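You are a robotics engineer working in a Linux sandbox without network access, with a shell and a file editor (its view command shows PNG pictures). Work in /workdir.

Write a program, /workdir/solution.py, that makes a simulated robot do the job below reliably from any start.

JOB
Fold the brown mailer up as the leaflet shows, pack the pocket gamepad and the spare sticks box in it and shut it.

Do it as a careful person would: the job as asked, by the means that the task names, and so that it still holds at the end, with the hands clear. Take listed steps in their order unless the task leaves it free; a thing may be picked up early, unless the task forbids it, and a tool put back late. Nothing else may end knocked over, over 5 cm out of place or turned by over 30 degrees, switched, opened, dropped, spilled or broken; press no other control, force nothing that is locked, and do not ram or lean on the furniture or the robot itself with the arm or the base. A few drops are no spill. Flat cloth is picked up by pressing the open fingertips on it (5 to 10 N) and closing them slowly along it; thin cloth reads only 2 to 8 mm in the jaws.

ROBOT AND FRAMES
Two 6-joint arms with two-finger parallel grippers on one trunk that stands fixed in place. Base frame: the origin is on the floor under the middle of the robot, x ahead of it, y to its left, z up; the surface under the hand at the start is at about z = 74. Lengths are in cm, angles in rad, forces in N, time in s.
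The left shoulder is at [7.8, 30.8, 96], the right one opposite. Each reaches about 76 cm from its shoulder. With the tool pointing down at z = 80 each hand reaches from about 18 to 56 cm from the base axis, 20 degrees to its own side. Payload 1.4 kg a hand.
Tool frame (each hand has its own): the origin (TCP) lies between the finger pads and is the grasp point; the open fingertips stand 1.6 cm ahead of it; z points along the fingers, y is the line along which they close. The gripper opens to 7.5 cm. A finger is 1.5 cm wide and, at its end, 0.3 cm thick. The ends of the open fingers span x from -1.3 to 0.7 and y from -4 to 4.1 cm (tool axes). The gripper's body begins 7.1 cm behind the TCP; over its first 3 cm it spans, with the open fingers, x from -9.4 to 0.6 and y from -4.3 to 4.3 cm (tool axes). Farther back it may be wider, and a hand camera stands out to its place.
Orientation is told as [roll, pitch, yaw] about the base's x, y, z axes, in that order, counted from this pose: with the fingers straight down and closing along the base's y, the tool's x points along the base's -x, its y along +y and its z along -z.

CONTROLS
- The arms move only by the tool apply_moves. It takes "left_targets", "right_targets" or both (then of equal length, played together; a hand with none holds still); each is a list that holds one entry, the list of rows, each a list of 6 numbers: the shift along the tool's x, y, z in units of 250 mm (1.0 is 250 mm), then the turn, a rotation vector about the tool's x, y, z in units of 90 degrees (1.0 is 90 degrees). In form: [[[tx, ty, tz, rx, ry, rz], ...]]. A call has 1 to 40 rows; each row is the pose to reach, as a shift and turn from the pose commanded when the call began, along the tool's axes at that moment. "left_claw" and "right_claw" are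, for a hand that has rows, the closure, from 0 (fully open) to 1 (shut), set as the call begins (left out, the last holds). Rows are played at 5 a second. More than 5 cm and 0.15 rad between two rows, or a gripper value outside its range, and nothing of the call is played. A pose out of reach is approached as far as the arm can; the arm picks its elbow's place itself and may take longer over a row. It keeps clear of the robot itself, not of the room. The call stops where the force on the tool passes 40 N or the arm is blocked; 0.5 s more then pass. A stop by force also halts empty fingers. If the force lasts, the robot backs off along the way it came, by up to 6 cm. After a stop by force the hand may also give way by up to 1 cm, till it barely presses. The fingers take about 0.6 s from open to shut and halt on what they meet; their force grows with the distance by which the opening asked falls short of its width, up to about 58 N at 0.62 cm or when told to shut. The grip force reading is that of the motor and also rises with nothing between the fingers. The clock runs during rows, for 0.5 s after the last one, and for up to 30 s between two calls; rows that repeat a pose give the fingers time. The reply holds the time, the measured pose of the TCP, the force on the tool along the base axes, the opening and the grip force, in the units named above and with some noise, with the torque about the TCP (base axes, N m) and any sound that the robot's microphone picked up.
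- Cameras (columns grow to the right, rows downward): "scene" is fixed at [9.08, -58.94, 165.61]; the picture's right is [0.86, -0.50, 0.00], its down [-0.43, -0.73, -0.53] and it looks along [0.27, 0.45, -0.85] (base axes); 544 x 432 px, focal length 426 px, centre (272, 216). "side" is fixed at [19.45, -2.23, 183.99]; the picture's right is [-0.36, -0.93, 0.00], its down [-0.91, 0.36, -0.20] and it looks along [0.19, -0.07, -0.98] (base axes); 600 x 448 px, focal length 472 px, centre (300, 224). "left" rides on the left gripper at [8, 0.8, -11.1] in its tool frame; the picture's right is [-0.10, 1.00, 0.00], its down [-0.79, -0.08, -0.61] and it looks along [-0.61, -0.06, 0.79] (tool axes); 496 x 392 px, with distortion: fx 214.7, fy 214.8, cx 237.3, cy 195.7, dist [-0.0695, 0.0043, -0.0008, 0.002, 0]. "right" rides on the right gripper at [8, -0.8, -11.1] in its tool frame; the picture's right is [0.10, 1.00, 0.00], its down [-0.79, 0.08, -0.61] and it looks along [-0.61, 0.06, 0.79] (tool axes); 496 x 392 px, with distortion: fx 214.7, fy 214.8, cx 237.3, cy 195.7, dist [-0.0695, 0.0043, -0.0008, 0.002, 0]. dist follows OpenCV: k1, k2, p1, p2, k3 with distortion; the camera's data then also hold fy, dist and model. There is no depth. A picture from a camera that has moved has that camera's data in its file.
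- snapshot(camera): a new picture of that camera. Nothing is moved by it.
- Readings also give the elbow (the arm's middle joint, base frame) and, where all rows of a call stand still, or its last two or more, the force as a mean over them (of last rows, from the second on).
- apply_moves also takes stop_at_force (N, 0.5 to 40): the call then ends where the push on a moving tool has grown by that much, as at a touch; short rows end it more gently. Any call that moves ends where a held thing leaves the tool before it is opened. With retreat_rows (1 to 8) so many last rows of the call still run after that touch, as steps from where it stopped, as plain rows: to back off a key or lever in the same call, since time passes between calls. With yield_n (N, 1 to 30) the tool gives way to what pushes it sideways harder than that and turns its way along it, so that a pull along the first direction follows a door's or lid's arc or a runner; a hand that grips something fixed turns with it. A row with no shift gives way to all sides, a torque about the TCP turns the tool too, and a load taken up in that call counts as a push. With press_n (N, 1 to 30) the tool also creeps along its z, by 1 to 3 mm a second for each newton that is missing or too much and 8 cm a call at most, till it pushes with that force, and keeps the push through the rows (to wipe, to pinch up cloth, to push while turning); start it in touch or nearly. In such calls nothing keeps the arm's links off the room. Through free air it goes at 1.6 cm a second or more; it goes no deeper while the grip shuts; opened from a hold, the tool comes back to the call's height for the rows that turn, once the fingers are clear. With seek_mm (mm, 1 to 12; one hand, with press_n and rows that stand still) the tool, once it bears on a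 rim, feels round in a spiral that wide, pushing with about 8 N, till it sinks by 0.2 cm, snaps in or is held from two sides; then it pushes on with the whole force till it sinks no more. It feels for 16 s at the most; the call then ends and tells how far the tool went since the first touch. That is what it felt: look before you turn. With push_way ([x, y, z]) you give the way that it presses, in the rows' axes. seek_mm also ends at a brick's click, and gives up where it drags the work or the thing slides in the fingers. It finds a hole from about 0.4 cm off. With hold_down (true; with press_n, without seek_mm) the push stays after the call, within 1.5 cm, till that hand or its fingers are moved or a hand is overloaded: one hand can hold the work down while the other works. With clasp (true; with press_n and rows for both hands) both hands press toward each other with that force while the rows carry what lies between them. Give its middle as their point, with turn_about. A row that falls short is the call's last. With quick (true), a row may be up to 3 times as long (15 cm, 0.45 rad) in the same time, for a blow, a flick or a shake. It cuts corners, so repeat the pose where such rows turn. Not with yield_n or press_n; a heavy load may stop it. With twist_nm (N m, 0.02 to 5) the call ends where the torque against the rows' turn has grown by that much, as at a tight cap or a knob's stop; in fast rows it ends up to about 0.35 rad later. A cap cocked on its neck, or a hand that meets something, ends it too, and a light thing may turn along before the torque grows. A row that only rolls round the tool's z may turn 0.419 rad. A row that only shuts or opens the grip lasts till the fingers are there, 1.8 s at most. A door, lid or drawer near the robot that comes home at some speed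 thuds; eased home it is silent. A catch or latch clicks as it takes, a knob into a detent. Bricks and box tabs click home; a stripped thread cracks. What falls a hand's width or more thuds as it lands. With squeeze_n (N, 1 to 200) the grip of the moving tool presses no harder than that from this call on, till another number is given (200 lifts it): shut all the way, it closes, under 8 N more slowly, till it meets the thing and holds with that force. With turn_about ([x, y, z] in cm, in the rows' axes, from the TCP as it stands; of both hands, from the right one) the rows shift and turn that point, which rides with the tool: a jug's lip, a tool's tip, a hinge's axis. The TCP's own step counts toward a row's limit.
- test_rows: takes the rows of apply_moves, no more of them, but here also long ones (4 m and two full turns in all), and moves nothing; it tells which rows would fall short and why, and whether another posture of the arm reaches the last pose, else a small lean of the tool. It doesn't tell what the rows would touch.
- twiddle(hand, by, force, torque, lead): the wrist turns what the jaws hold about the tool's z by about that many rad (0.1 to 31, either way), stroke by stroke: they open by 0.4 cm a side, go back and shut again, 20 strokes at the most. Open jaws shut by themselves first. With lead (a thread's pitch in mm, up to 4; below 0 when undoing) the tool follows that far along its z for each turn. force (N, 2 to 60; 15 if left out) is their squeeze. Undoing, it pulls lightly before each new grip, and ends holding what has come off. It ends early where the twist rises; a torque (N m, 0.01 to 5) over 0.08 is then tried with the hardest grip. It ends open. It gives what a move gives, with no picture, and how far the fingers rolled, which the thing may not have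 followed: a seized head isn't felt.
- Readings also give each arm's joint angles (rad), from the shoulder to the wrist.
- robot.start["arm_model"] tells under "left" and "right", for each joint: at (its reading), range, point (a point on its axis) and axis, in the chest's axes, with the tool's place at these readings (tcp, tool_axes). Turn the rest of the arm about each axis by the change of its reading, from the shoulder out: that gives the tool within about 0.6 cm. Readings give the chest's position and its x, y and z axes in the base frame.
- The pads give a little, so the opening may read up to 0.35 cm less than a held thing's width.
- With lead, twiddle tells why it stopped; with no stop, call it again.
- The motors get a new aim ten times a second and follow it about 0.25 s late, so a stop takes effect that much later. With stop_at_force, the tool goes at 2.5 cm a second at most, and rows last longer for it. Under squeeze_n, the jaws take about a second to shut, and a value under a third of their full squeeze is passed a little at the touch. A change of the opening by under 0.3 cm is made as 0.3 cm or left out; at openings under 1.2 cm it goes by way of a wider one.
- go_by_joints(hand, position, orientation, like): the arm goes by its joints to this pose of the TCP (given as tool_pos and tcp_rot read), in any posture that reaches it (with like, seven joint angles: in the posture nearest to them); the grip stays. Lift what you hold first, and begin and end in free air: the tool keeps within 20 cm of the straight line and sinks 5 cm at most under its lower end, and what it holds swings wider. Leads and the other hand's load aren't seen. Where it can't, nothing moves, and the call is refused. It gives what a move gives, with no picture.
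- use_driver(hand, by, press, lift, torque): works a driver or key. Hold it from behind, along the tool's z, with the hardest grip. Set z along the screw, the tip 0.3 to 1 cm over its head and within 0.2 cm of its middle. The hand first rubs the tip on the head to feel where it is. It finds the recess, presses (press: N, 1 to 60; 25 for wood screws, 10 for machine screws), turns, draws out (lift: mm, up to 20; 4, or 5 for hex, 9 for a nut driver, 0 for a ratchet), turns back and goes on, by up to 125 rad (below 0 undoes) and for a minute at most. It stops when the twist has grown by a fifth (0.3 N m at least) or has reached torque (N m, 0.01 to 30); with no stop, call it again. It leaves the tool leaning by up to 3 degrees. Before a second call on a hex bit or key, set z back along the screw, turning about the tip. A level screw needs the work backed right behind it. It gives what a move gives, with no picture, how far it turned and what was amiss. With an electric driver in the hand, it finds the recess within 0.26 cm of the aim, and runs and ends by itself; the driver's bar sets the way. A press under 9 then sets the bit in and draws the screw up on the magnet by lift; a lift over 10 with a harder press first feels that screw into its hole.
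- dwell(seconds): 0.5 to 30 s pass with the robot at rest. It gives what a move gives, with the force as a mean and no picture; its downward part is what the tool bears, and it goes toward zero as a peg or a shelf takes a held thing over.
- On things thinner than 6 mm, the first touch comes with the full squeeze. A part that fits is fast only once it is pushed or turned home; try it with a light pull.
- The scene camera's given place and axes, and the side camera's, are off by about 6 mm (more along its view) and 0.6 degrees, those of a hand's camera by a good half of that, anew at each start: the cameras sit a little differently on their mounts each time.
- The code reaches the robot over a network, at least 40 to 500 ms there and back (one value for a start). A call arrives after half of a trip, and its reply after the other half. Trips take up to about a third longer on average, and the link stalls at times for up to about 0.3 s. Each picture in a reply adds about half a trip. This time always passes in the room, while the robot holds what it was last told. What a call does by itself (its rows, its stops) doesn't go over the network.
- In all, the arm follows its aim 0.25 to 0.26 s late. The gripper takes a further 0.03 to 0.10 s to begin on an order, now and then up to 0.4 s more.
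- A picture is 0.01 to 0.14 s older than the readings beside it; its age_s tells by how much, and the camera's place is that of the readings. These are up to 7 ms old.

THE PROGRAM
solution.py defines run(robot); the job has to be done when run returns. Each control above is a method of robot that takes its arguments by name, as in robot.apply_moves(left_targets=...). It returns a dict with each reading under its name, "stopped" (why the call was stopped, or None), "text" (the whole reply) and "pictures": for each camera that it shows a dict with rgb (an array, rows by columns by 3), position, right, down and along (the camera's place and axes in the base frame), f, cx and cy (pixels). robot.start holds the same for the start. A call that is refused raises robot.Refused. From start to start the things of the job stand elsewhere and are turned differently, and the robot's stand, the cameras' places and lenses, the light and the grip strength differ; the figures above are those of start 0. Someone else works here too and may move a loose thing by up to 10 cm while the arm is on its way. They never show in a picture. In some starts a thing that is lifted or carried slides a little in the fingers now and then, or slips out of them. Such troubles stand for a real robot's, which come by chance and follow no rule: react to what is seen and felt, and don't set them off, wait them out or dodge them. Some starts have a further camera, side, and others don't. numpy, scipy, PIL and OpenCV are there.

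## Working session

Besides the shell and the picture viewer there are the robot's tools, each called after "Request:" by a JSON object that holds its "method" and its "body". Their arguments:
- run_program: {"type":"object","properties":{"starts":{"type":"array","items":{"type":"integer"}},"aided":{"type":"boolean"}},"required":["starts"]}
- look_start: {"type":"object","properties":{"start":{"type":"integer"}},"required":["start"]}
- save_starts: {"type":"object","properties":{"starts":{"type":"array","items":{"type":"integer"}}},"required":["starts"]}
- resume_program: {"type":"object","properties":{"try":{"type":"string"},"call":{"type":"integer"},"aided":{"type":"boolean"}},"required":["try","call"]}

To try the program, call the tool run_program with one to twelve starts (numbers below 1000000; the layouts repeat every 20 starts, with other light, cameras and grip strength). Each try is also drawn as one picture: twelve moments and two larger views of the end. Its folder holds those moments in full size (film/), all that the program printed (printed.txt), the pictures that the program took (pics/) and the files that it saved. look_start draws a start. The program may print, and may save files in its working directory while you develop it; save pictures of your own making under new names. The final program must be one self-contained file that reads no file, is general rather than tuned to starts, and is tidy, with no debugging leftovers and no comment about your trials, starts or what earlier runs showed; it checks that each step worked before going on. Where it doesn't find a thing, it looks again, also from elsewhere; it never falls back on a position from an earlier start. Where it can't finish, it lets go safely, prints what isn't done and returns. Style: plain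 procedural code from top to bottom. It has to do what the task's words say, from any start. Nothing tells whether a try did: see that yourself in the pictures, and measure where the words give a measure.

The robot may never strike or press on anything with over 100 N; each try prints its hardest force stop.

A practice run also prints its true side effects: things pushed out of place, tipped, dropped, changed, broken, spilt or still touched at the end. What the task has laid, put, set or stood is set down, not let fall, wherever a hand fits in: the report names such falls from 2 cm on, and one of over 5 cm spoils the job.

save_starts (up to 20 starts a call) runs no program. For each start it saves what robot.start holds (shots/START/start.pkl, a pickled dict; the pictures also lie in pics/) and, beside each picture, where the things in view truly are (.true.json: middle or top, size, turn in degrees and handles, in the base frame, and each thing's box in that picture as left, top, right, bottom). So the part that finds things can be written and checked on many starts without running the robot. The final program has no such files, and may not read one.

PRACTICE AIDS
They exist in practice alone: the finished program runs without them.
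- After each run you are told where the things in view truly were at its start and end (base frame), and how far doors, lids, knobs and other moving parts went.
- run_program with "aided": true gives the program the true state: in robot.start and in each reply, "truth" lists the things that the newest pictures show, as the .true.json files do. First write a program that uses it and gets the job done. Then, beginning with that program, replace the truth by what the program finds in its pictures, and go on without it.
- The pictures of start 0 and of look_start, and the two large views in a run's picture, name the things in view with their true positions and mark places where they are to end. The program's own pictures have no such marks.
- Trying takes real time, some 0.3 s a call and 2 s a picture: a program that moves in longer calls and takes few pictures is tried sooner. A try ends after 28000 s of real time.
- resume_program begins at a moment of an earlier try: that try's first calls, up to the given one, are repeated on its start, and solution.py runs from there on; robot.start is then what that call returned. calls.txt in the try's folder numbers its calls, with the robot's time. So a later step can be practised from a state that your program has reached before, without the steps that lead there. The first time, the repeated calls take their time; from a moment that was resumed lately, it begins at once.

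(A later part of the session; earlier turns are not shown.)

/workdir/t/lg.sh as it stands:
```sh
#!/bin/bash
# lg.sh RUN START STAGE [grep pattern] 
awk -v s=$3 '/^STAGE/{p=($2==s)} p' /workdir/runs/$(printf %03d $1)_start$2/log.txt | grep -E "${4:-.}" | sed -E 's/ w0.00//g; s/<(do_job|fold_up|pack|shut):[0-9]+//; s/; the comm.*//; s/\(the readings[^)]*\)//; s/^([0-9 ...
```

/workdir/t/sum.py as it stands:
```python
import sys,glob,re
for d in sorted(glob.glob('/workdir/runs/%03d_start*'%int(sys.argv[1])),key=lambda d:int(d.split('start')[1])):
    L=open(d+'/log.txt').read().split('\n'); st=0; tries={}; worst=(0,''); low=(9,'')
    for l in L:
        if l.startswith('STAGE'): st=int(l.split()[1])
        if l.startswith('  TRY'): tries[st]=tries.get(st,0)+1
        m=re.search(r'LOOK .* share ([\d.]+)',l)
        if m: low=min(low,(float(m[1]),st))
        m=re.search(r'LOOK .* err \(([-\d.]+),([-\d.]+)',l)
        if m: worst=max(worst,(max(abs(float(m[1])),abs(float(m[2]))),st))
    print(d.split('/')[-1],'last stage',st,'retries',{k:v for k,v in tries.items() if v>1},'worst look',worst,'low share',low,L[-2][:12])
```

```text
truly, parts that move: brown mailer left outer wall turns from 90 (shut) to 0 (open) degrees: -0 at the start, -0 to 90.5 on the way, 89.6 at the end; brown mailer left wall top turns from 90 (shut) to 0 (open) degrees: 0 at the start, -0.8 to 98.7 on the way, 82 at the end; brown mailer left back ear turns from 90 (shut) to 0 (open) degrees: 0 at the start, -6.7 to 154.9 on the way, 89.5 at the end; brown mailer left front ear turns from 90 (shut) to 0 (open) degrees: -0 at the start, -28.1 to 150.4 on the way, 89.5 at the end; brown mailer left inner wall turns from 90 (shut) to 0 (open) degrees: 0 at the start, 0 to 107.8 on the way, 97.3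 at the end; brown mailer back wall turns from 90 (shut) to 0 (open) degrees: -0 at the start, -0 to 95 on the way, 91.1 at the end; brown mailer front wall turns from 90 (shut) to 0 (open) degrees: 0 at the start, 0 to 147.3 on the way, 89.2 at the end; brown mailer left lid wing turns from 90 (shut) to 0 (open) degrees: 0 at the start, -0.8 to 168.9 on the way, 93 at the end
stage 7 lift the front wall took 2
The mailer is folded, packed and shut.

start 393: the program ran to its end; ended at 968 s after 487 calls; force stops 0; side effects: none; picture: runs/084_start393/film.png
truly, at the start (base frame, cm): brown mailer middle [40.9, 4.9, 74.1], turned -94.0 degrees; pocket gamepad middle [54.0, 25.6, 74.8], turned 118.0 degrees; brown mailer inside top [41.3, 4.9, 74.3], turned -94.0 degrees; spare sticks box middle [54.8, -21.9, 75.0], turned -82.0 degrees; brown mailer right front ear middle [31.3, -6.4, 74.1], turned to -0.0 degrees (shut 90.0, open 0.0); brown mailer right outer wall middle [39.9, -8.1, 74.1], turned to -0.0 degrees (shut 90.0, open 0.0); brown mailer right wall top middle [39.6, -11.6, 74.1], turned to 0.0 degrees (shut 90.0, open 0.0); brown mailer right inner wall middle [39.4, -15.0, 74.1], turned to 0.0 degrees (shut 90.0, open 0.0); brown mailer front wall middle [32.1, 5.6, 74.1], turned to 0.0 degrees (shut 90.0, open 0.0); brown mailer right back ear middle [48.6, -7.7, 74.1], turned to 0.0 degrees (shut 90.0, open 0.0); brown mailer back wall middle [49.7, 4.2, 74.1], turned to -0.0 degrees (shut 90.0, open 0.0); brown mailer left front ear middle [33.2, 17.5, 74.1], turned to -0.0 degrees (shut 90.0, open 0.0); brown mailer right lid wing middle [57.5, -7.5, 74.1], turned to 0.0 degrees (shut 90.0, open 0.0); brown mailer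 left outer wall middle [41.9, 17.8, 74.1], turned to -0.0 degrees (shut 90.0, open 0.0); brown mailer lid middle [58.3, 3.5, 74.1], turned to -0.0 degrees (shut 90.0, open 0.0); brown mailer left back ear middle [50.4, 16.2, 74.1], turned to 0.0 degrees (shut 90.0, open 0.0)
truly, at the end (base frame, cm): brown mailer middle [38.7, -0.5, 74.1], turned -89.0 degrees; pocket gamepad middle [39.9, 0.0, 75.1], turned 90.0 degrees; brown mailer inside top [39.1, -0.5, 74.3], turned -89.0 degrees; spare sticks box middle [39.8, -1.4, 77.0], turned -91.0 degrees; brown mailer left wall top middle [38.5, 9.0, 80.4], turned to 90.8 degrees (shut 90.0, open 0.0); brown mailer right wall top middle [38.9, -10.0, 80.5], turned to 82.3 degrees (shut 90.0, open 0.0); brown mailer left outer wall middle [38.5, 9.4, 77.3], turned to 89.6 degrees (shut 90.0, open 0.0); brown mailer left front ear middle [35.4, 9.0, 77.2], turned to 89.5 degrees (shut 90.0, open 0.0); brown mailer right outer wall middle [38.9, -10.3, 77.3], turned to 89.6 degrees (shut 90.0, open 0.0); brown mailer left inner wall middle [38.6, 8.6, 77.3], turned to 88.5 degrees (shut 90.0, open 0.0); brown mailer left lid wing middle [38.7, 8.1, 77.9], turned to 92.7 degrees (shut 90.0, open 0.0); brown mailer right front ear middle [35.7, -10.1, 77.2], turned to 89.5 degrees (shut 90.0, open 0.0); brown mailer left back ear middle [41.6, 9.1, 77.1], turned to 89.5 degrees (shut 90.0, open 0.0); brown mailer right inner wall middle [38.9, -9.6, 77.4], turned to 97.0 degrees (shut 90.0, open 0.0); brown mailer right lid wing middle [39.0, -9.1, 77.9], turned to 92.5 degrees (shut 90.0, open 0.0); brown mailer right back ear middle [42.0, -9.9, 77.1], turned to 89.5 degrees (shut 90.0, open 0.0)
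truly, parts that move: brown mailer right front ear turns from 90 (shut) to 0 (open) degrees: -0 at the start, -29.2 to 147.6 on the way, 89.5 at the end; brown mailer right outer wall turns from 90 (shut) to 0 (open) degrees: -0 at the start, -0 to 90.4 on the way, 89.6 at the end; brown mailer right wall top turns from 90 (shut) to 0 (open) degrees: 0 at the start, 0 to 98.5 on the way, 82.3 at the end; brown mailer right inner wall turns from 90 (shut) to 0 (open) degrees: 0 at the start, -0.1 to 109.2 on the way, 97 at the end; brown mailer front wall turns from 90 (shut) to 0 (open) degrees: 0 at the start, 0 to 147.5 on the way, 89.2 at the end; brown mailer right back ear turns from 90 (shut) to 0 (open) degrees: 0 at the start, -6.2 to 152.2 on the way, 89.5 at the end; brown mailer back wall turns from 90 (shut) to 0 (open) degrees: -0 at the start, -0 to 95.3 on the way, 91.1 at the end; brown mailer left front ear turns from 90 (shut) to 0 (open) degrees: -0 at the start, -29.2 to 149.6 on the way, 89.5 at the end
stage 3 bring the mailer within reach took 2
stage 6 bring the mailer within reach took 2
stage 7 lift the front wall took 3
stage 10 fold the right ears in took 2
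stage 11 fold the left ears in took 2
stage 12 latch the left side wall took 2
The mailer is folded, packed and shut.

start 414: the program ran to its end; ended at 839 s after 448 calls; force stops 2, the hardest at 40 N; side effects: none; picture: runs/084_start414/film.png
truly, at the start (base frame, cm): brown mailer middle [32.4, 6.5, 74.1], turned -100.0 degrees; pocket gamepad middle [48.9, 26.4, 74.8], turned -73.0 degrees; brown mailer inside top [32.8, 6.4, 74.3], turned -100.0 degrees; spare sticks box middle [49.4, -21.7, 75.0], turned -83.0 degrees; brown mailer left wall top middle [35.1, 22.8, 74.1], turned to 0.0 degrees (shut 90.0, open 0.0); brown mailer left outer wall middle [34.6, 19.3, 74.1], turned to -0.0 degrees (shut 90.0, open 0.0); brown mailer left inner wall middle [35.7, 26.1, 74.1], turned to 0.0 degrees (shut 90.0, open 0.0); brown mailer left front ear middle [25.9, 19.8, 74.1], turned to -0.0 degrees (shut 90.0, open 0.0); battery cell middle [46.3, -44.4, 74.9], turned -90.0 degrees; brown mailer left back ear middle [42.9, 16.9, 74.1], turned to 0.0 degrees (shut 90.0, open 0.0); battery cell middle [50.3, -44.4, 74.9], turned -90.0 degrees; brown mailer front wall middle [23.8, 8.0, 74.1], turned to 0.0 degrees (shut 90.0, open 0.0); inner parts tray middle [51.5, -44.4, 74.4], turned -90.0 degrees; lower shell middle [48.0, -62.0, 75.8], turned -90.0 degrees; speaker middle [53.7, -44.4, 74.9], turned -90.0 degrees; brown mailer back wall middle [41.1, 5.0, 74.1], turned to -0.0 degrees (shut 90.0, open 0.0)
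truly, at the end (base frame, cm): brown mailer middle [40.7, -2.3, 74.1], turned -91.0 degrees; pocket gamepad middle [42.2, -1.5, 75.1], turned -94.0 degrees; brown mailer inside top [41.1, -2.3, 74.3], turned -91.0 degrees; spare sticks box middle [41.9, -3.3, 77.0], turned -96.0 degrees; brown mailer right wall top middle [40.5, -11.8, 80.5], turned to 81.8 degrees (shut 90.0, open 0.0); brown mailer left wall top middle [40.8, 7.2, 80.5], turned to 83.3 degrees (shut 90.0, open 0.0); brown mailer right outer wall middle [40.5, -12.2, 77.3], turned to 89.6 degrees (shut 90.0, open 0.0); brown mailer right front ear middle [37.3, -11.8, 77.2], turned to 89.5 degrees (shut 90.0, open 0.0); brown mailer left outer wall middle [40.8, 7.5, 77.3], turned to 89.6 degrees (shut 90.0, open 0.0); brown mailer right inner wall middle [40.5, -11.4, 77.4], turned to 97.4 degrees (shut 90.0, open 0.0); brown mailer left front ear middle [37.7, 7.3, 77.2], turned to 89.5 degrees (shut 90.0, open 0.0); brown mailer right lid wing middle [40.6, -10.9, 77.9], turned to 91.5 degrees (shut 90.0, open 0.0); brown mailer left inner wall middle [40.8, 6.8, 77.4], turned to 96.0 degrees (shut 90.0, open 0.0); brown mailer right back ear middle [43.5, -11.9, 77.1], turned to 89.5 degrees (shut 90.0, open 0.0); brown mailer left lid wing middle [40.9, 6.3, 77.9], turned to 92.2 degrees (shut 90.0, open 0.0); brown mailer left back ear middle [43.9, 7.1, 77.1], turned to 89.5 degrees (shut 90.0, open 0.0)
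truly, parts that move: brown mailer left wall top turns from 90 (shut) to 0 (open) degrees: 0 at the start, -0.9 to 98.1 on the way, 83.3 at the end; brown mailer left outer wall turns from 90 (shut) to 0 (open) degrees: -0 at the start, -0 to 90.5 on the way, 89.6 at the end; brown mailer left inner wall turns from 90 (shut) to 0 (open) degrees: 0 at the start, -0.1 to 110 on the way, 96 at the end; brown mailer left front ear turns from 90 (shut) to 0 (open) degrees: -0 at the start, -27.9 to 146.8 on the way, 89.5 at the end; brown mailer left back ear turns from 90 (shut) to 0 (open) degrees: 0 at the start, -6.4 to 156.8 on the way, 89.5 at the end; brown mailer front wall turns from 90 (shut) to 0 (open) degrees: 0 at the start, 0 to 147.2 on the way, 89.2 at the end; brown mailer back wall turns from 90 (shut) to 0 (open) degrees: -0 at the start, -0 to 93.7 on the way, 91.1 at the end; brown mailer right inner wall turns from 90 (shut) to 0 (open) degrees: 0 at the start, -0.1 to 107.3 on the way, 97.4 at the end
lift the front wall: stopped in row 3 (right hand): the force on the tool passed its limit at 40 N (the readings are from after the stop); the commanded pose is now the measured one; trying again
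lift the front wall: stopped in row 17 (right hand): the force on the tool passed its limit at 40 N (the readings are from after the stop); the commanded pose is now the measured one; trying again
stage 7 lift the front wall took 4
The mailer is folded, packed and shut.

start 435: the program ran to its end; ended at 794 s after 457 calls; force stops 0; side effects: none; picture: runs/084_start435/film.png
truly, at the start (base frame, cm): brown mailer middle [28.4, -1.4, 74.1], turned -58.0 degrees; pocket gamepad middle [43.1, 25.2, 74.8], turned -94.0 degrees; brown mailer inside top [28.7, -1.2, 74.3], turned -58.0 degrees; spare sticks box middle [43.7, -27.6, 75.0], turned -105.0 degrees; battery cell middle [41.3, -49.4, 74.9], turned -90.0 degrees; battery cell middle [45.3, -49.4, 74.9], turned -90.0 degrees; inner parts tray middle [46.5, -49.4, 74.4], turned -90.0 degrees; speaker middle [48.7, -49.4, 74.9], turned -90.0 degrees; brown mailer left lid wing middle [37.4, 17.1, 74.1], turned to 0.0 degrees (shut 90.0, open 0.0); rumble motor middle [52.1, -46.8, 75.4], turned -90.0 degrees; lower shell middle [43.0, -67.0, 75.8], turned -90.0 degrees; rumble motor middle [52.1, -52.0, 75.4], turned -90.0 degrees; brown mailer left inner wall middle [17.9, 15.5, 74.1], turned to 0.0 degrees (shut 90.0, open 0.0); brown mailer left back ear middle [29.4, 13.3, 74.1], turned to 0.0 degrees (shut 90.0, open 0.0); brown mailer left wall top middle [19.7, 12.6, 74.1], turned to 0.0 degrees (shut 90.0, open 0.0); duster middle [55.5, 25.7, 76.1], its own corners [[52.4, 22.1, 74.1], [59.0, 16.8, 74.1], [50.4, 20.6, 74.1], [62.3, 29.4, 74.1]], 18% lying open
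truly, at the end (base frame, cm): brown mailer middle [40.1, -3.7, 74.1], turned -90.0 degrees; pocket gamepad middle [41.4, -2.7, 75.1], turned -88.0 degrees; brown mailer inside top [40.5, -3.7, 74.3], turned -90.0 degrees; spare sticks box middle [41.3, -4.3, 77.0], turned 90.0 degrees; brown mailer left wall top middle [40.1, 5.8, 80.5], turned to 81.2 degrees (shut 90.0, open 0.0); brown mailer right wall top middle [40.1, -13.2, 80.5], turned to 81.6 degrees (shut 90.0, open 0.0); brown mailer left outer wall middle [40.1, 6.1, 77.3], turned to 89.6 degrees (shut 90.0, open 0.0); brown mailer left inner wall middle [40.1, 5.4, 77.5], turned to 98.0 degrees (shut 90.0, open 0.0); brown mailer left lid wing middle [40.2, 4.9, 77.9], turned to 90.9 degrees (shut 90.0, open 0.0); brown mailer right outer wall middle [40.1, -13.6, 77.3], turned to 89.6 degrees (shut 90.0, open 0.0); brown mailer right front ear middle [36.9, -13.2, 77.2], turned to 89.5 degrees (shut 90.0, open 0.0); brown mailer right inner wall middle [40.1, -12.9, 77.5], turned to 97.6 degrees (shut 90.0, open 0.0); brown mailer left back ear middle [43.2, 5.8, 77.1], turned to 89.5 degrees (shut 90.0, open 0.0); brown mailer right lid wing middle [40.2, -12.4, 77.9], turned to 90.7 degrees (shut 90.0, open 0.0); brown mailer right back ear middle [43.2, -13.2, 77.1], turned to 89.5 degrees (shut 90.0, open 0.0); duster middle [55.5, 25.7, 76.1], its own corners [[52.4, 22.1, 74.1], [59.0, 16.8, 74.1], [50.4, 20.6, 74.1], [62.3, 29.4, 74.1]], 18% lying open
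truly, parts that move: brown mailer left lid wing turns from 90 (shut) to 0 (open) degrees: 0 at the start, -0.4 to 166.3 on the way, 90.9 at the end; brown mailer left inner wall turns from 90 (shut) to 0 (open) degrees: 0 at the start, 0 to 110.1 on the way, 98 at the end; brown mailer left back ear turns from 90 (shut) to 0 (open) degrees: 0 at the start, -5.8 to 153.4 on the way, 89.5 at the end; brown mailer left wall top turns from 90 (shut) to 0 (open) degrees: 0 at the start, -0.8 to 98.1 on the way, 81.2 at the end; brown mailer left outer wall turns from 90 (shut) to 0 (open) degrees: -0 at the start, -0 to 90.5 on the way, 89.6 at the end; brown mailer back wall turns from 90 (shut) to 0 (open) degrees: -0 at the start, -0 to 94.3 on the way, 91.1 at the end; brown mailer lid turns from 90 (shut) to 0 (open) degrees: -0 at the start, -36.6 to 91.3 on the way, 91.3 at the end; brown mailer tuck flap turns from 90 (shut) to 0 (open) degrees: -0 at the start, -0 to 113.8 on the way, 88.3 at the end
stage 3 bring the mailer within reach took 2
stage 7 lift the front wall took 2
The mailer is folded, packed and shut.

start 456: the program ran to its end; ended at 860 s after 435 calls; force stops 0; side effects: none; picture: runs/084_start456/film.png
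truly, at the start (base frame, cm): brown mailer middle [42.1, 11.4, 74.1], turned -109.0 degrees; pocket gamepad middle [57.1, 39.0, 74.8], turned -34.0 degrees; brown mailer inside top [42.5, 11.3, 74.3], turned -109.0 degrees; spare sticks box middle [58.4, -20.0, 75.0], turned -87.0 degrees; battery cell middle [56.3, -39.4, 74.9], turned -90.0 degrees; brown mailer left front ear middle [37.9, 25.6, 74.1], turned to -0.0 degrees (shut 90.0, open 0.0); battery cell middle [60.3, -39.4, 74.9], turned -90.0 degrees; brown mailer left inner wall middle [48.7, 30.2, 74.1], turned to 0.0 degrees (shut 90.0, open 0.0); brown mailer left wall top middle [47.6, 27.0, 74.1], turned to 0.0 degrees (shut 90.0, open 0.0); inner parts tray middle [61.5, -39.4, 74.4], turned -90.0 degrees; lower shell middle [58.1, -57.0, 75.8], turned -90.0 degrees; brown mailer left outer wall middle [46.4, 23.7, 74.1], turned to -0.0 degrees (shut 90.0, open 0.0); speaker middle [63.7, -39.4, 74.9], turned -90.0 degrees; brown mailer right inner wall middle [35.5, -7.4, 74.1], turned to 0.0 degrees (shut 90.0, open 0.0); brown mailer front wall middle [33.8, 14.3, 74.1], turned to 0.0 degrees (shut 90.0, open 0.0)
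truly, at the end (base frame, cm): brown mailer middle [39.6, 3.3, 74.1], turned -90.0 degrees; pocket gamepad middle [40.8, 3.9, 75.1], turned -89.0 degrees; brown mailer inside top [40.0, 3.3, 74.3], turned -90.0 degrees; spare sticks box middle [40.8, 2.4, 77.0], turned 89.0 degrees; brown mailer left wall top middle [39.6, 12.8, 80.5], turned to 82.0 degrees (shut 90.0, open 0.0); brown mailer right wall top middle [39.6, -6.2, 80.5], turned to 81.3 degrees (shut 90.0, open 0.0); brown mailer left outer wall middle [39.6, 13.1, 77.3], turned to 89.6 degrees (shut 90.0, open 0.0); brown mailer left front ear middle [36.4, 12.8, 77.2], turned to 89.5 degrees (shut 90.0, open 0.0); brown mailer left inner wall middle [39.6, 12.4, 77.4], turned to 97.3 degrees (shut 90.0, open 0.0); brown mailer left lid wing middle [39.7, 11.9, 77.9], turned to 93.0 degrees (shut 90.0, open 0.0); brown mailer left back ear middle [42.7, 12.8, 77.1], turned to 89.5 degrees (shut 90.0, open 0.0); brown mailer right outer wall middle [39.6, -6.6, 77.3], turned to 89.6 degrees (shut 90.0, open 0.0); brown mailer right front ear middle [36.4, -6.2, 77.2], turned to 89.5 degrees (shut 90.0, open 0.0); brown mailer right inner wall middle [39.6, -5.8, 77.5], turned to 97.9 degrees (shut 90.0, open 0.0); brown mailer right lid wing middle [39.7, -5.3, 77.9], turned to 92.2 degrees (shut 90.0, open 0.0); brown mailer right back ear middle [42.7, -6.2, 77.1], turned to 89.5 degrees (shut 90.0, open 0.0)
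truly, parts that move: brown mailer left front ear turns from 90 (shut) to 0 (open) degrees: -0 at the start, -28.6 to 148.4 on the way, 89.5 at the end; brown mailer left inner wall turns from 90 (shut) to 0 (open) degrees: 0 at the start, 0 to 107.1 on the way, 97.3 at the end; brown mailer left wall top turns from 90 (shut) to 0 (open) degrees: 0 at the start, 0 to 98.2 on the way, 82 at the end; brown mailer left outer wall turns from 90 (shut) to 0 (open) degrees: -0 at the start, -0 to 90.5 on the way, 89.6 at the end; brown mailer right inner wall turns from 90 (shut) to 0 (open) degrees: 0 at the start, -0.1 to 108.6 on the way, 97.9 at the end; brown mailer front wall turns from 90 (shut) to 0 (open) degrees: 0 at the start, 0 to 147.4 on the way, 89.2 at the end; brown mailer right wall top turns from 90 (shut) to 0 (open) degrees: 0 at the start, -0.9 to 98.6 on the way, 81.3 at the end; brown mailer right outer wall turns from 90 (shut) to 0 (open) degrees: -0 at the start, -0 to 90.4 on the way, 89.6 at the end
stage 3 bring the mailer within reach took 2
stage 6 bring the mailer within reach took 2
stage 7 lift the front wall took 2
The mailer is folded, packed and shut.

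start 477: the program ran to its end; ended at 787 s after 459 calls; force stops 0; side effects: none; picture: runs/084_start477/film.png
truly, at the start (base frame, cm): brown mailer middle [28.5, 13.5, 74.1], turned -89.0 degrees; pocket gamepad middle [48.2, 31.8, 74.8], turned 142.0 degrees; brown mailer inside top [28.9, 13.5, 74.3], turned -89.0 degrees; spare sticks box middle [47.9, -12.1, 75.0], turned -92.0 degrees; brown mailer left back ear middle [37.0, 25.6, 74.1], turned to 0.0 degrees (shut 90.0, open 0.0); brown mailer left wall top middle [28.3, 29.9, 74.1], turned to 0.0 degrees (shut 90.0, open 0.0); brown mailer left outer wall middle [28.3, 26.5, 74.1], turned to -0.0 degrees (shut 90.0, open 0.0); brown mailer left inner wall middle [28.2, 33.4, 74.1], turned to 0.0 degrees (shut 90.0, open 0.0); battery cell middle [46.3, -34.4, 74.9], turned -90.0 degrees; brown mailer left lid wing middle [45.8, 24.7, 74.1], turned to 0.0 degrees (shut 90.0, open 0.0); brown mailer left front ear middle [19.7, 25.3, 74.1], turned to -0.0 degrees (shut 90.0, open 0.0); brown mailer back wall middle [37.3, 13.6, 74.1], turned to -0.0 degrees (shut 90.0, open 0.0); battery cell middle [50.3, -34.4, 74.9], turned -90.0 degrees; lower shell middle [48.1, -52.0, 75.8], turned -90.0 degrees; inner parts tray middle [51.5, -34.4, 74.4], turned -90.0 degrees; brown mailer lid middle [46.0, 13.7, 74.1], turned to -0.0 degrees (shut 90.0, open 0.0)
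truly, at the end (base frame, cm): brown mailer middle [39.7, 5.5, 74.1], turned -88.0 degrees; brown mailer inside top [40.1, 5.5, 74.3], turned -88.0 degrees; spare sticks box middle [41.3, 4.7, 76.9], turned 90.0 degrees; brown mailer left wall top middle [39.3, 15.0, 80.5], turned to 80.7 degrees (shut 90.0, open 0.0); brown mailer right wall top middle [40.0, -4.0, 80.5], turned to 82.7 degrees (shut 90.0, open 0.0); brown mailer left outer wall middle [39.3, 15.4, 77.3], turned to 89.6 degrees (shut 90.0, open 0.0); brown mailer left front ear middle [36.2, 14.9, 77.2], turned to 89.5 degrees (shut 90.0, open 0.0); brown mailer left inner wall middle [39.4, 14.7, 77.5], turned to 98.6 degrees (shut 90.0, open 0.0); brown mailer left lid wing middle [39.5, 14.2, 77.9], turned to 91.5 degrees (shut 90.0, open 0.0); brown mailer left back ear middle [42.4, 15.1, 77.1], turned to 89.5 degrees (shut 90.0, open 0.0); brown mailer right outer wall middle [40.1, -4.3, 77.3], turned to 89.6 degrees (shut 90.0, open 0.0); brown mailer right front ear middle [36.9, -4.1, 77.2], turned to 89.5 degrees (shut 90.0, open 0.0); brown mailer right inner wall middle [40.0, -3.6, 77.4], turned to 96.6 degrees (shut 90.0, open 0.0); brown mailer right lid wing middle [40.1, -3.1, 77.9], turned to 91.6 degrees (shut 90.0, open 0.0); brown mailer right back ear middle [43.1, -3.9, 77.1], turned to 89.5 degrees (shut 90.0, open 0.0); battery cell middle [46.3, -34.4, 74.9], turned -90.0 degrees
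truly, parts that move: brown mailer left back ear turns from 90 (shut) to 0 (open) degrees: 0 at the start, -0.8 to 155.1 on the way, 89.5 at the end; brown mailer left wall top turns from 90 (shut) to 0 (open) degrees: 0 at the start, 0 to 96.7 on the way, 80.7 at the end; brown mailer left outer wall turns from 90 (shut) to 0 (open) degrees: -0 at the start, -0 to 91.3 on the way, 89.6 at the end; brown mailer left inner wall turns from 90 (shut) to 0 (open) degrees: 0 at the start, 0 to 110.9 on the way, 98.6 at the end; brown mailer left lid wing turns from 90 (shut) to 0 (open) degrees: 0 at the start, -1.3 to 167.1 on the way, 91.5 at the end; brown mailer left front ear turns from 90 (shut) to 0 (open) degrees: -0 at the start, -28.8 to 148.3 on the way, 89.5 at the end; brown mailer back wall turns from 90 (shut) to 0 (open) degrees: -0 at the start, -0 to 94.4 on the way, 91.1 at the end; brown mailer lid turns from 90 (shut) to 0 (open) degrees: -0 at the start, -36.3 to 91.3 on the way, 91.3 at the end
stage 6 bring the mailer within reach took 2
stage 7 lift the front wall took 2
The mailer is folded, packed and shut.

start 498: the program ran to its end; ended at 899 s after 448 calls; force stops 0; side effects: none; picture: runs/084_start498/film.png
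truly, at the start (base frame, cm): brown mailer middle [28.4, 1.3, 74.1], turned -125.0 degrees; pocket gamepad middle [43.6, 31.4, 74.8], turned -162.0 degrees; brown mailer inside top [28.8, 1.1, 74.3], turned -125.0 degrees; spare sticks box middle [47.0, -27.1, 75.0], turned -96.0 degrees; brown mailer left outer wall middle [35.9, 12.0, 74.1], turned to -0.0 degrees (shut 90.0, open 0.0); brown mailer left front ear middle [28.3, 16.1, 74.1], turned to -0.0 degrees (shut 90.0, open 0.0); brown mailer left wall top middle [37.9, 14.8, 74.1], turned to 0.0 degrees (shut 90.0, open 0.0); brown mailer right outer wall middle [20.9, -9.3, 74.1], turned to -0.0 degrees (shut 90.0, open 0.0); brown mailer left inner wall middle [39.9, 17.6, 74.1], turned to 0.0 degrees (shut 90.0, open 0.0); brown mailer right back ear middle [28.6, -13.5, 74.1], turned to 0.0 degrees (shut 90.0, open 0.0); brown mailer front wall middle [21.3, 6.4, 74.1], turned to 0.0 degrees (shut 90.0, open 0.0); brown mailer right wall top middle [18.9, -12.1, 74.1], turned to 0.0 degrees (shut 90.0, open 0.0); brown mailer left back ear middle [42.4, 6.1, 74.1], turned to 0.0 degrees (shut 90.0, open 0.0); brown mailer back wall middle [35.6, -3.7, 74.1], turned to -0.0 degrees (shut 90.0, open 0.0); brown mailer right front ear middle [14.4, -3.5, 74.1], turned to -0.0 degrees (shut 90.0, open 0.0); brown mailer right inner wall middle [17.0, -15.0, 74.1], turned to 0.0 degrees (shut 90.0, open 0.0)
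truly, at the end (base frame, cm): brown mailer middle [40.1, 0.0, 74.1], turned -90.0 degrees; pocket gamepad middle [41.2, 0.9, 75.1], turned 92.0 degrees; spare sticks box middle [41.4, -0.7, 77.0], turned -90.0 degrees; brown mailer left wall top middle [40.1, 9.5, 80.5], turned to 81.9 degrees (shut 90.0, open 0.0); brown mailer right wall top middle [40.1, -9.5, 80.5], turned to 81.7 degrees (shut 90.0, open 0.0); brown mailer left outer wall middle [40.1, 9.9, 77.3], turned to 89.6 degrees (shut 90.0, open 0.0); brown mailer left front ear middle [37.0, 9.5, 77.2], turned to 89.5 degrees (shut 90.0, open 0.0); brown mailer left inner wall middle [40.1, 9.2, 77.4], turned to 97.4 degrees (shut 90.0, open 0.0); brown mailer left lid wing middle [40.2, 8.6, 77.9], turned to 92.3 degrees (shut 90.0, open 0.0); brown mailer left back ear middle [43.2, 9.5, 77.1], turned to 89.5 degrees (shut 90.0, open 0.0); brown mailer right outer wall middle [40.1, -9.8, 77.3], turned to 89.6 degrees (shut 90.0, open 0.0); brown mailer right inner wall middle [40.1, -9.1, 77.4], turned to 97.5 degrees (shut 90.0, open 0.0); brown mailer right lid wing middle [40.2, -8.6, 77.9], turned to 92.4 degrees (shut 90.0, open 0.0); brown mailer right back ear middle [43.1, -9.5, 77.1], turned to 89.5 degrees (shut 90.0, open 0.0); brown mailer lid middle [40.1, 0.0, 80.2], turned to 91.3 degrees (shut 90.0, open 0.0); brown mailer front wall middle [34.4, 0.0, 77.3], turned to 89.3 degrees (shut 90.0, open 0.0)
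truly, parts that move: brown mailer left outer wall turns from 90 (shut) to 0 (open) degrees: -0 at the start, -0 to 90.5 on the way, 89.6 at the end; brown mailer left front ear turns from 90 (shut) to 0 (open) degrees: -0 at the start, -30.7 to 149.9 on the way, 89.5 at the end; brown mailer left wall top turns from 90 (shut) to 0 (open) degrees: 0 at the start, -0.9 to 98.4 on the way, 81.9 at the end; brown mailer right outer wall turns from 90 (shut) to 0 (open) degrees: -0 at the start, -0 to 90.4 on the way, 89.6 at the end; brown mailer left inner wall turns from 90 (shut) to 0 (open) degrees: 0 at the start, 0 to 109.5 on the way, 97.4 at the end; brown mailer right back ear turns from 90 (shut) to 0 (open) degrees: 0 at the start, -0.9 to 153 on the way, 89.5 at the end; brown mailer front wall turns from 90 (shut) to 0 (open) degrees: 0 at the start, 0 to 147.9 on the way, 89.3 at the end; brown mailer right wall top turns from 90 (shut) to 0 (open) degrees: 0 at the start, 0 to 98.5 on the way, 81.7 at the end
stage 3 bring the mailer within reach took 2
stage 7 lift the front wall took 2
stage 11 fold the left ears in took 2
The mailer is folded, packed and shut.

start 519: the program ran to its end; ended at 761 s after 455 calls; force stops 0; side effects: none; picture: runs/084_start519/film.png
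truly, at the start (base frame, cm): brown mailer middle [33.3, 7.1, 74.1], turned -84.0 degrees; pocket gamepad middle [50.5, 32.4, 74.8], turned -11.0 degrees; brown mailer inside top [33.7, 7.1, 74.3], turned -84.0 degrees; spare sticks box middle [51.0, -17.7, 75.0], turned -86.0 degrees; battery cell middle [51.3, -39.4, 74.9], turned -90.0 degrees; battery cell middle [55.3, -39.4, 74.9], turned -90.0 degrees; brown mailer left inner wall middle [31.3, 26.9, 74.1], turned to 0.0 degrees (shut 90.0, open 0.0); inner parts tray middle [56.5, -39.4, 74.4], turned -90.0 degrees; lower shell middle [53.1, -57.0, 75.8], turned -90.0 degrees; speaker middle [58.7, -39.4, 74.9], turned -90.0 degrees; brown mailer right inner wall middle [35.3, -12.7, 74.1], turned to 0.0 degrees (shut 90.0, open 0.0); brown mailer left wall top middle [31.6, 23.5, 74.1], turned to 0.0 degrees (shut 90.0, open 0.0); rumble motor middle [62.1, -42.0, 75.4], turned -90.0 degrees; rumble motor middle [62.1, -36.8, 75.4], turned -90.0 degrees; brown mailer right wall top middle [34.9, -9.3, 74.1], turned to 0.0 degrees (shut 90.0, open 0.0); brown mailer left outer wall middle [32.0, 20.0, 74.1], turned to -0.0 degrees (shut 90.0, open 0.0)
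truly, at the end (base frame, cm): brown mailer middle [39.7, 3.0, 74.1], turned -93.0 degrees; pocket gamepad middle [41.2, 3.4, 75.1], turned -94.0 degrees; brown mailer inside top [40.1, 3.0, 74.3], turned -93.0 degrees; spare sticks box middle [41.3, 2.3, 76.9], turned -94.0 degrees; brown mailer left wall top middle [40.1, 12.5, 80.5], turned to 80.8 degrees (shut 90.0, open 0.0); brown mailer right wall top middle [39.3, -6.5, 80.5], turned to 82.7 degrees (shut 90.0, open 0.0); brown mailer left outer wall middle [40.1, 12.8, 77.3], turned to 89.6 degrees (shut 90.0, open 0.0); brown mailer left inner wall middle [40.1, 12.1, 77.5], turned to 98.5 degrees (shut 90.0, open 0.0); brown mailer left front ear middle [36.9, 12.6, 77.2], turned to 89.5 degrees (shut 90.0, open 0.0); brown mailer left lid wing middle [40.2, 11.5, 77.9], turned to 94.2 degrees (shut 90.0, open 0.0); brown mailer right outer wall middle [39.3, -6.9, 77.3], turned to 89.6 degrees (shut 90.0, open 0.0); brown mailer left back ear middle [43.2, 12.4, 77.1], turned to 89.5 degrees (shut 90.0, open 0.0); brown mailer right front ear middle [36.1, -6.4, 77.2], turned to 89.5 degrees (shut 90.0, open 0.0); brown mailer right inner wall middle [39.3, -6.1, 77.4], turned to 96.6 degrees (shut 90.0, open 0.0); brown mailer right lid wing middle [39.4, -5.6, 77.9], turned to 92.6 degrees (shut 90.0, open 0.0); brown mailer right back ear middle [42.4, -6.6, 77.1], turned to 89.5 degrees (shut 90.0, open 0.0)
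truly, parts that move: brown mailer left inner wall turns from 90 (shut) to 0 (open) degrees: 0 at the start, -0.1 to 111.6 on the way, 98.5 at the end; brown mailer right inner wall turns from 90 (shut) to 0 (open) degrees: 0 at the start, 0 to 109 on the way, 96.6 at the end; brown mailer left wall top turns from 90 (shut) to 0 (open) degrees: 0 at the start, 0 to 96.1 on the way, 80.8 at the end; brown mailer right wall top turns from 90 (shut) to 0 (open) degrees: 0 at the start, -0.9 to 99.5 on the way, 82.7 at the end; brown mailer left outer wall turns from 90 (shut) to 0 (open) degrees: -0 at the start, -0 to 90.5 on the way, 89.6 at the end; brown mailer right outer wall turns from 90 (shut) to 0 (open) degrees: -0 at the start, -0 to 90.4 on the way, 89.6 at the end; brown mailer right front ear turns from 90 (shut) to 0 (open) degrees: -0 at the start, -27.9 to 150.2 on the way, 89.5 at the end; brown mailer right back ear turns from 90 (shut) to 0 (open) degrees: 0 at the start, -6.7 to 153.4 on the way, 89.5 at the end
stage 6 bring the mailer within reach took 2
stage 7 lift the front wall took 2
stage 18 fold the lid's left wing took 2
The mailer is folded, packed and shut.

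start 540: the program ran to its end; ended at 864 s after 480 calls; force stops 2, the hardest at 40 N; side effects: none; picture: runs/084_start540/film.png
truly, at the start (base frame, cm): brown mailer middle [34.0, -6.4, 74.1], turned -78.0 degrees; pocket gamepad middle [46.7, 14.8, 74.8], turned -161.0 degrees; brown mailer inside top [34.4, -6.3, 74.3], turned -78.0 degrees; spare sticks box middle [49.3, -37.7, 75.0], turned -107.0 degrees; battery cell middle [46.3, -54.4, 74.9], turned -90.0 degrees; brown mailer left inner wall middle [29.9, 13.1, 74.1], turned to 0.0 degrees (shut 90.0, open 0.0); battery cell middle [50.3, -54.4, 74.9], turned -90.0 degrees; brown mailer left wall top middle [30.6, 9.7, 74.1], turned to 0.0 degrees (shut 90.0, open 0.0); brown mailer right inner wall middle [38.1, -25.9, 74.1], turned to 0.0 degrees (shut 90.0, open 0.0); inner parts tray middle [51.5, -54.4, 74.4], turned -90.0 degrees; brown mailer right front ear middle [28.0, -20.0, 74.1], turned to -0.0 degrees (shut 90.0, open 0.0); speaker middle [53.7, -54.4, 74.9], turned -90.0 degrees; brown mailer right wall top middle [37.4, -22.6, 74.1], turned to 0.0 degrees (shut 90.0, open 0.0); brown mailer left outer wall middle [31.3, 6.3, 74.1], turned to -0.0 degrees (shut 90.0, open 0.0); brown mailer left back ear middle [40.0, 7.1, 74.1], turned to 0.0 degrees (shut 90.0, open 0.0); brown mailer right outer wall middle [36.6, -19.2, 74.1], turned to -0.0 degrees (shut 90.0, open 0.0)
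truly, at the end (base frame, cm): brown mailer middle [38.4, -5.6, 74.1], turned -90.0 degrees; pocket gamepad middle [39.9, -5.3, 75.1], turned 90.0 degrees; brown mailer inside top [38.8, -5.6, 74.3], turned -90.0 degrees; spare sticks box middle [39.5, -6.7, 77.0], turned -91.0 degrees; brown mailer right wall top middle [38.3, -15.2, 80.5], turned to 81.3 degrees (shut 90.0, open 0.0); brown mailer left wall top middle [38.4, 3.9, 80.5], turned to 81.3 degrees (shut 90.0, open 0.0); brown mailer right outer wall middle [38.3, -15.5, 77.3], turned to 89.6 degrees (shut 90.0, open 0.0); brown mailer right front ear middle [35.1, -15.1, 77.2], turned to 89.5 degrees (shut 90.0, open 0.0); brown mailer right inner wall middle [38.3, -14.8, 77.5], turned to 98.0 degrees (shut 90.0, open 0.0); brown mailer right lid wing middle [38.4, -14.3, 77.9], turned to 91.8 degrees (shut 90.0, open 0.0); brown mailer right back ear middle [41.4, -15.2, 77.1], turned to 89.5 degrees (shut 90.0, open 0.0); brown mailer left outer wall middle [38.4, 4.2, 77.3], turned to 89.6 degrees (shut 90.0, open 0.0); brown mailer left front ear middle [35.2, 3.9, 77.2], turned to 89.5 degrees (shut 90.0, open 0.0); brown mailer left inner wall middle [38.4, 3.5, 77.5], turned to 98.0 degrees (shut 90.0, open 0.0); brown mailer left lid wing middle [38.5, 3.0, 77.9], turned to 91.3 degrees (shut 90.0, open 0.0); brown mailer left back ear middle [41.5, 3.9, 77.1], turned to 89.5 degrees (shut 90.0, open 0.0)
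truly, parts that move: brown mailer left inner wall turns from 90 (shut) to 0 (open) degrees: 0 at the start, 0 to 111.2 on the way, 98 at the end; brown mailer left wall top turns from 90 (shut) to 0 (open) degrees: 0 at the start, -0.8 to 95.8 on the way, 81.3 at the end; brown mailer right inner wall turns from 90 (shut) to 0 (open) degrees: 0 at the start, 0 to 109.7 on the way, 98 at the end; brown mailer right front ear turns from 90 (shut) to 0 (open) degrees: -0 at the start, -27.9 to 150.6 on the way, 89.5 at the end; brown mailer right wall top turns from 90 (shut) to 0 (open) degrees: 0 at the start, 0 to 98.5 on the way, 81.3 at the end; brown mailer left outer wall turns from 90 (shut) to 0 (open) degrees: -0 at the start, -0.1 to 90.5 on the way, 89.6 at the end; brown mailer left back ear turns from 90 (shut) to 0 (open) degrees: 0 at the start, -6.7 to 154.4 on the way, 89.5 at the end; brown mailer right outer wall turns from 90 (shut) to 0 (open) degrees: -0 at the start, -0 to 90.6 on the way, 89.6 at the end
stage 6 bring the mailer within reach took 2
lift the front wall: stopped in row 7 (right hand): the force on the tool passed its limit at 40 N (the readings are from after the stop); the commanded pose is now the measured one; trying again
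lift the front wall: stopped in row 9 (right hand): the force on the tool passed its limit at 40 N (the readings are from after the stop); the commanded pose is now the measured one; trying again
stage 7 lift the front wall took 4
The mailer is folded, packed and shut.

start 561: the program ran to its end; ended at 888 s after 482 calls; force stops 0; side effects: none; picture: runs/084_start561/film.png
truly, at the start (base frame, cm): brown mailer middle [38.1, -2.0, 74.1], turned -115.0 degrees; pocket gamepad middle [49.6, 25.4, 74.8], turned -104.0 degrees; brown mailer inside top [38.4, -2.2, 74.3], turned -115.0 degrees; spare sticks box middle [53.9, -32.0, 75.0], turned -121.0 degrees; brown mailer left front ear middle [35.4, 12.5, 74.1], turned to -0.0 degrees (shut 90.0, open 0.0); brown mailer front wall middle [30.1, 1.7, 74.1], turned to 0.0 degrees (shut 90.0, open 0.0); brown mailer left outer wall middle [43.6, 9.8, 74.1], turned to -0.0 degrees (shut 90.0, open 0.0); brown mailer left wall top middle [45.1, 12.9, 74.1], turned to 0.0 degrees (shut 90.0, open 0.0); brown mailer left inner wall middle [46.6, 16.0, 74.1], turned to 0.0 degrees (shut 90.0, open 0.0); battery cell middle [51.3, -49.4, 74.9], turned -90.0 degrees; brown mailer left back ear middle [51.0, 5.2, 74.1], turned to 0.0 degrees (shut 90.0, open 0.0); brown mailer right front ear middle [25.1, -9.2, 74.1], turned to -0.0 degrees (shut 90.0, open 0.0); brown mailer back wall middle [46.1, -5.8, 74.1], turned to -0.0 degrees (shut 90.0, open 0.0); battery cell middle [55.3, -49.4, 74.9], turned -90.0 degrees; brown mailer right outer wall middle [32.5, -13.8, 74.1], turned to -0.0 degrees (shut 90.0, open 0.0); inner parts tray middle [56.5, -49.4, 74.4], turned -90.0 degrees
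truly, at the end (base frame, cm): brown mailer middle [39.0, -4.2, 74.1], turned -92.0 degrees; brown mailer inside top [39.4, -4.2, 74.3], turned -92.0 degrees; spare sticks box middle [40.4, -4.9, 76.9], turned -93.0 degrees; brown mailer right wall top middle [38.6, -13.7, 80.5], turned to 82.1 degrees (shut 90.0, open 0.0); brown mailer left wall top middle [39.4, 5.3, 80.5], turned to 80.9 degrees (shut 90.0, open 0.0); brown mailer right outer wall middle [38.6, -14.1, 77.3], turned to 89.6 degrees (shut 90.0, open 0.0); brown mailer right front ear middle [35.4, -13.6, 77.2], turned to 89.5 degrees (shut 90.0, open 0.0); brown mailer right inner wall middle [38.6, -13.4, 77.4], turned to 97.2 degrees (shut 90.0, open 0.0); brown mailer right lid wing middle [38.8, -12.8, 77.9], turned to 92.5 degrees (shut 90.0, open 0.0); brown mailer right back ear middle [41.7, -13.8, 77.1], turned to 89.5 degrees (shut 90.0, open 0.0); brown mailer left outer wall middle [39.4, 5.6, 77.3], turned to 89.6 degrees (shut 90.0, open 0.0); brown mailer left front ear middle [36.2, 5.4, 77.2], turned to 89.5 degrees (shut 90.0, open 0.0); brown mailer left inner wall middle [39.3, 4.9, 77.5], turned to 98.3 degrees (shut 90.0, open 0.0); brown mailer left lid wing middle [39.4, 4.4, 77.9], turned to 92.2 degrees (shut 90.0, open 0.0); brown mailer left back ear middle [42.4, 5.2, 77.1], turned to 89.5 degrees (shut 90.0, open 0.0); brown mailer lid middle [39.0, -4.2, 80.2], turned to 91.2 degrees (shut 90.0, open 0.0)
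truly, parts that move: brown mailer left front ear turns from 90 (shut) to 0 (open) degrees: -0 at the start, -23.8 to 150.8 on the way, 89.5 at the end; brown mailer front wall turns from 90 (shut) to 0 (open) degrees: 0 at the start, 0 to 145.3 on the way, 89.2 at the end; brown mailer left outer wall turns from 90 (shut) to 0 (open) degrees: -0 at the start, -0 to 90.5 on the way, 89.6 at the end; brown mailer left wall top turns from 90 (shut) to 0 (open) degrees: 0 at the start, -0.9 to 97.2 on the way, 80.9 at the end; brown mailer left inner wall turns from 90 (shut) to 0 (open) degrees: 0 at the start, -0.1 to 110.8 on the way, 98.3 at the end; brown mailer left back ear turns from 90 (shut) to 0 (open) degrees: 0 at the start, -6 to 154.3 on the way, 89.5 at the end; brown mailer right front ear turns from 90 (shut) to 0 (open) degrees: -0 at the start, -23.8 to 146.6 on the way, 89.5 at the end; brown mailer back wall turns from 90 (shut) to 0 (open) degrees: -0 at the start, -0 to 92.9 on the way, 91.2 at the end
stage 3 bring the mailer within reach took 2
stage 4 re-placed
stage 6 bring the mailer within reach took 2
stage 7 lift the front wall took 2
pack the gamepad: stopped in row 1 (left hand): the held thing left the tool; the commanded pose is now the measured one; trying again
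stage 15 pack the gamepad took 2
The mailer is folded, packed and shut.
```

```bash
cd /workdir; cp -r src old/src_v10; for s in 330 414 540; do echo "== $s"; W=200 t/lg.sh 084 $s 7 "crack\|LOOK\|TRY\|press_on"; done
```

```text
== 330
== 414
== 540t/lg.sh: line 3: printf: 084: invalid octal number
awk: fatal: cannot open file `/workdir/runs/000_start330/log.txt' for reading: No such file or directory
t/lg.sh: line 3: printf: 084: invalid octal number
awk: fatal: cannot open file `/workdir/runs/000_start414/log.txt' for reading: No such file or directory
t/lg.sh: line 3: printf: 084: invalid octal number
awk: fatal: cannot open file `/workdir/runs/000_start540/log.txt' for reading: No such file or directory
```

```bash
cd /workdir; W=190 t/lg.sh 084 561 15; python3 t/sum.py 084 | tail -40
```

```text
084_start330 last stage 20 retries {3: 2, 7: 3} worst look (0.44, 13) low share (0.92, 20) END 786.4
084_start351 last stage 20 retries {3: 2, 4: 2, 6: 2, 7: 2} worst look (0.47, 13) low share (0.93, 17) END 798.1
084_start372 last stage 20 retries {7: 2} worst look (0.5, 12) low share (0.91, 20) END 898.5
084_start393 last stage 20 retries {3: 2, 6: 2, 7: 3, 10: 2, 11: 2, 12: 2} worst look (0.4, 17) low share (0.92, 20) END 966.8
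084_start414 last stage 20 retries {7: 4} worst look (0.57, 17) low share (0.91, 20) END 838.1
084_start435 last stage 20 retries {3: 2, 7: 2} worst look (0.38, 17) low share (0.92, 17) END 793.5
084_start456 last stage 20 retries {3: 2, 6: 2, 7: 2} worst look (0.46, 18) low share (0.9, 20) END 858.9
084_start477 last stage 20 retries {6: 2, 7: 2} worst look (0.48, 17) low share (0.92, 20) END 786.6
084_start498 last stage 20 retries {3: 2, 7: 2, 11: 2} worst look (0.41, 17) low share (0.91, 20) END 898.0
084_start519 last stage 20 retries {6: 2, 7: 2, 18: 2} worst look (0.36, 19) low share (0.91, 20) END 760.7
084_start540 last stage 20 retries {6: 2, 7: 4} worst look (0.34, 17) low share (0.92, 17) END 863.6
084_start561 last stage 20 retries {3: 2, 6: 2, 7: 2, 15: 2} worst look (0.54, 17) low share (0.88, 20) END 886.9t/lg.sh: line 3: printf: 084: invalid octal number
awk: fatal: cannot open file `/workdir/runs/000_start561/log.txt' for reading: No such file or directory
```

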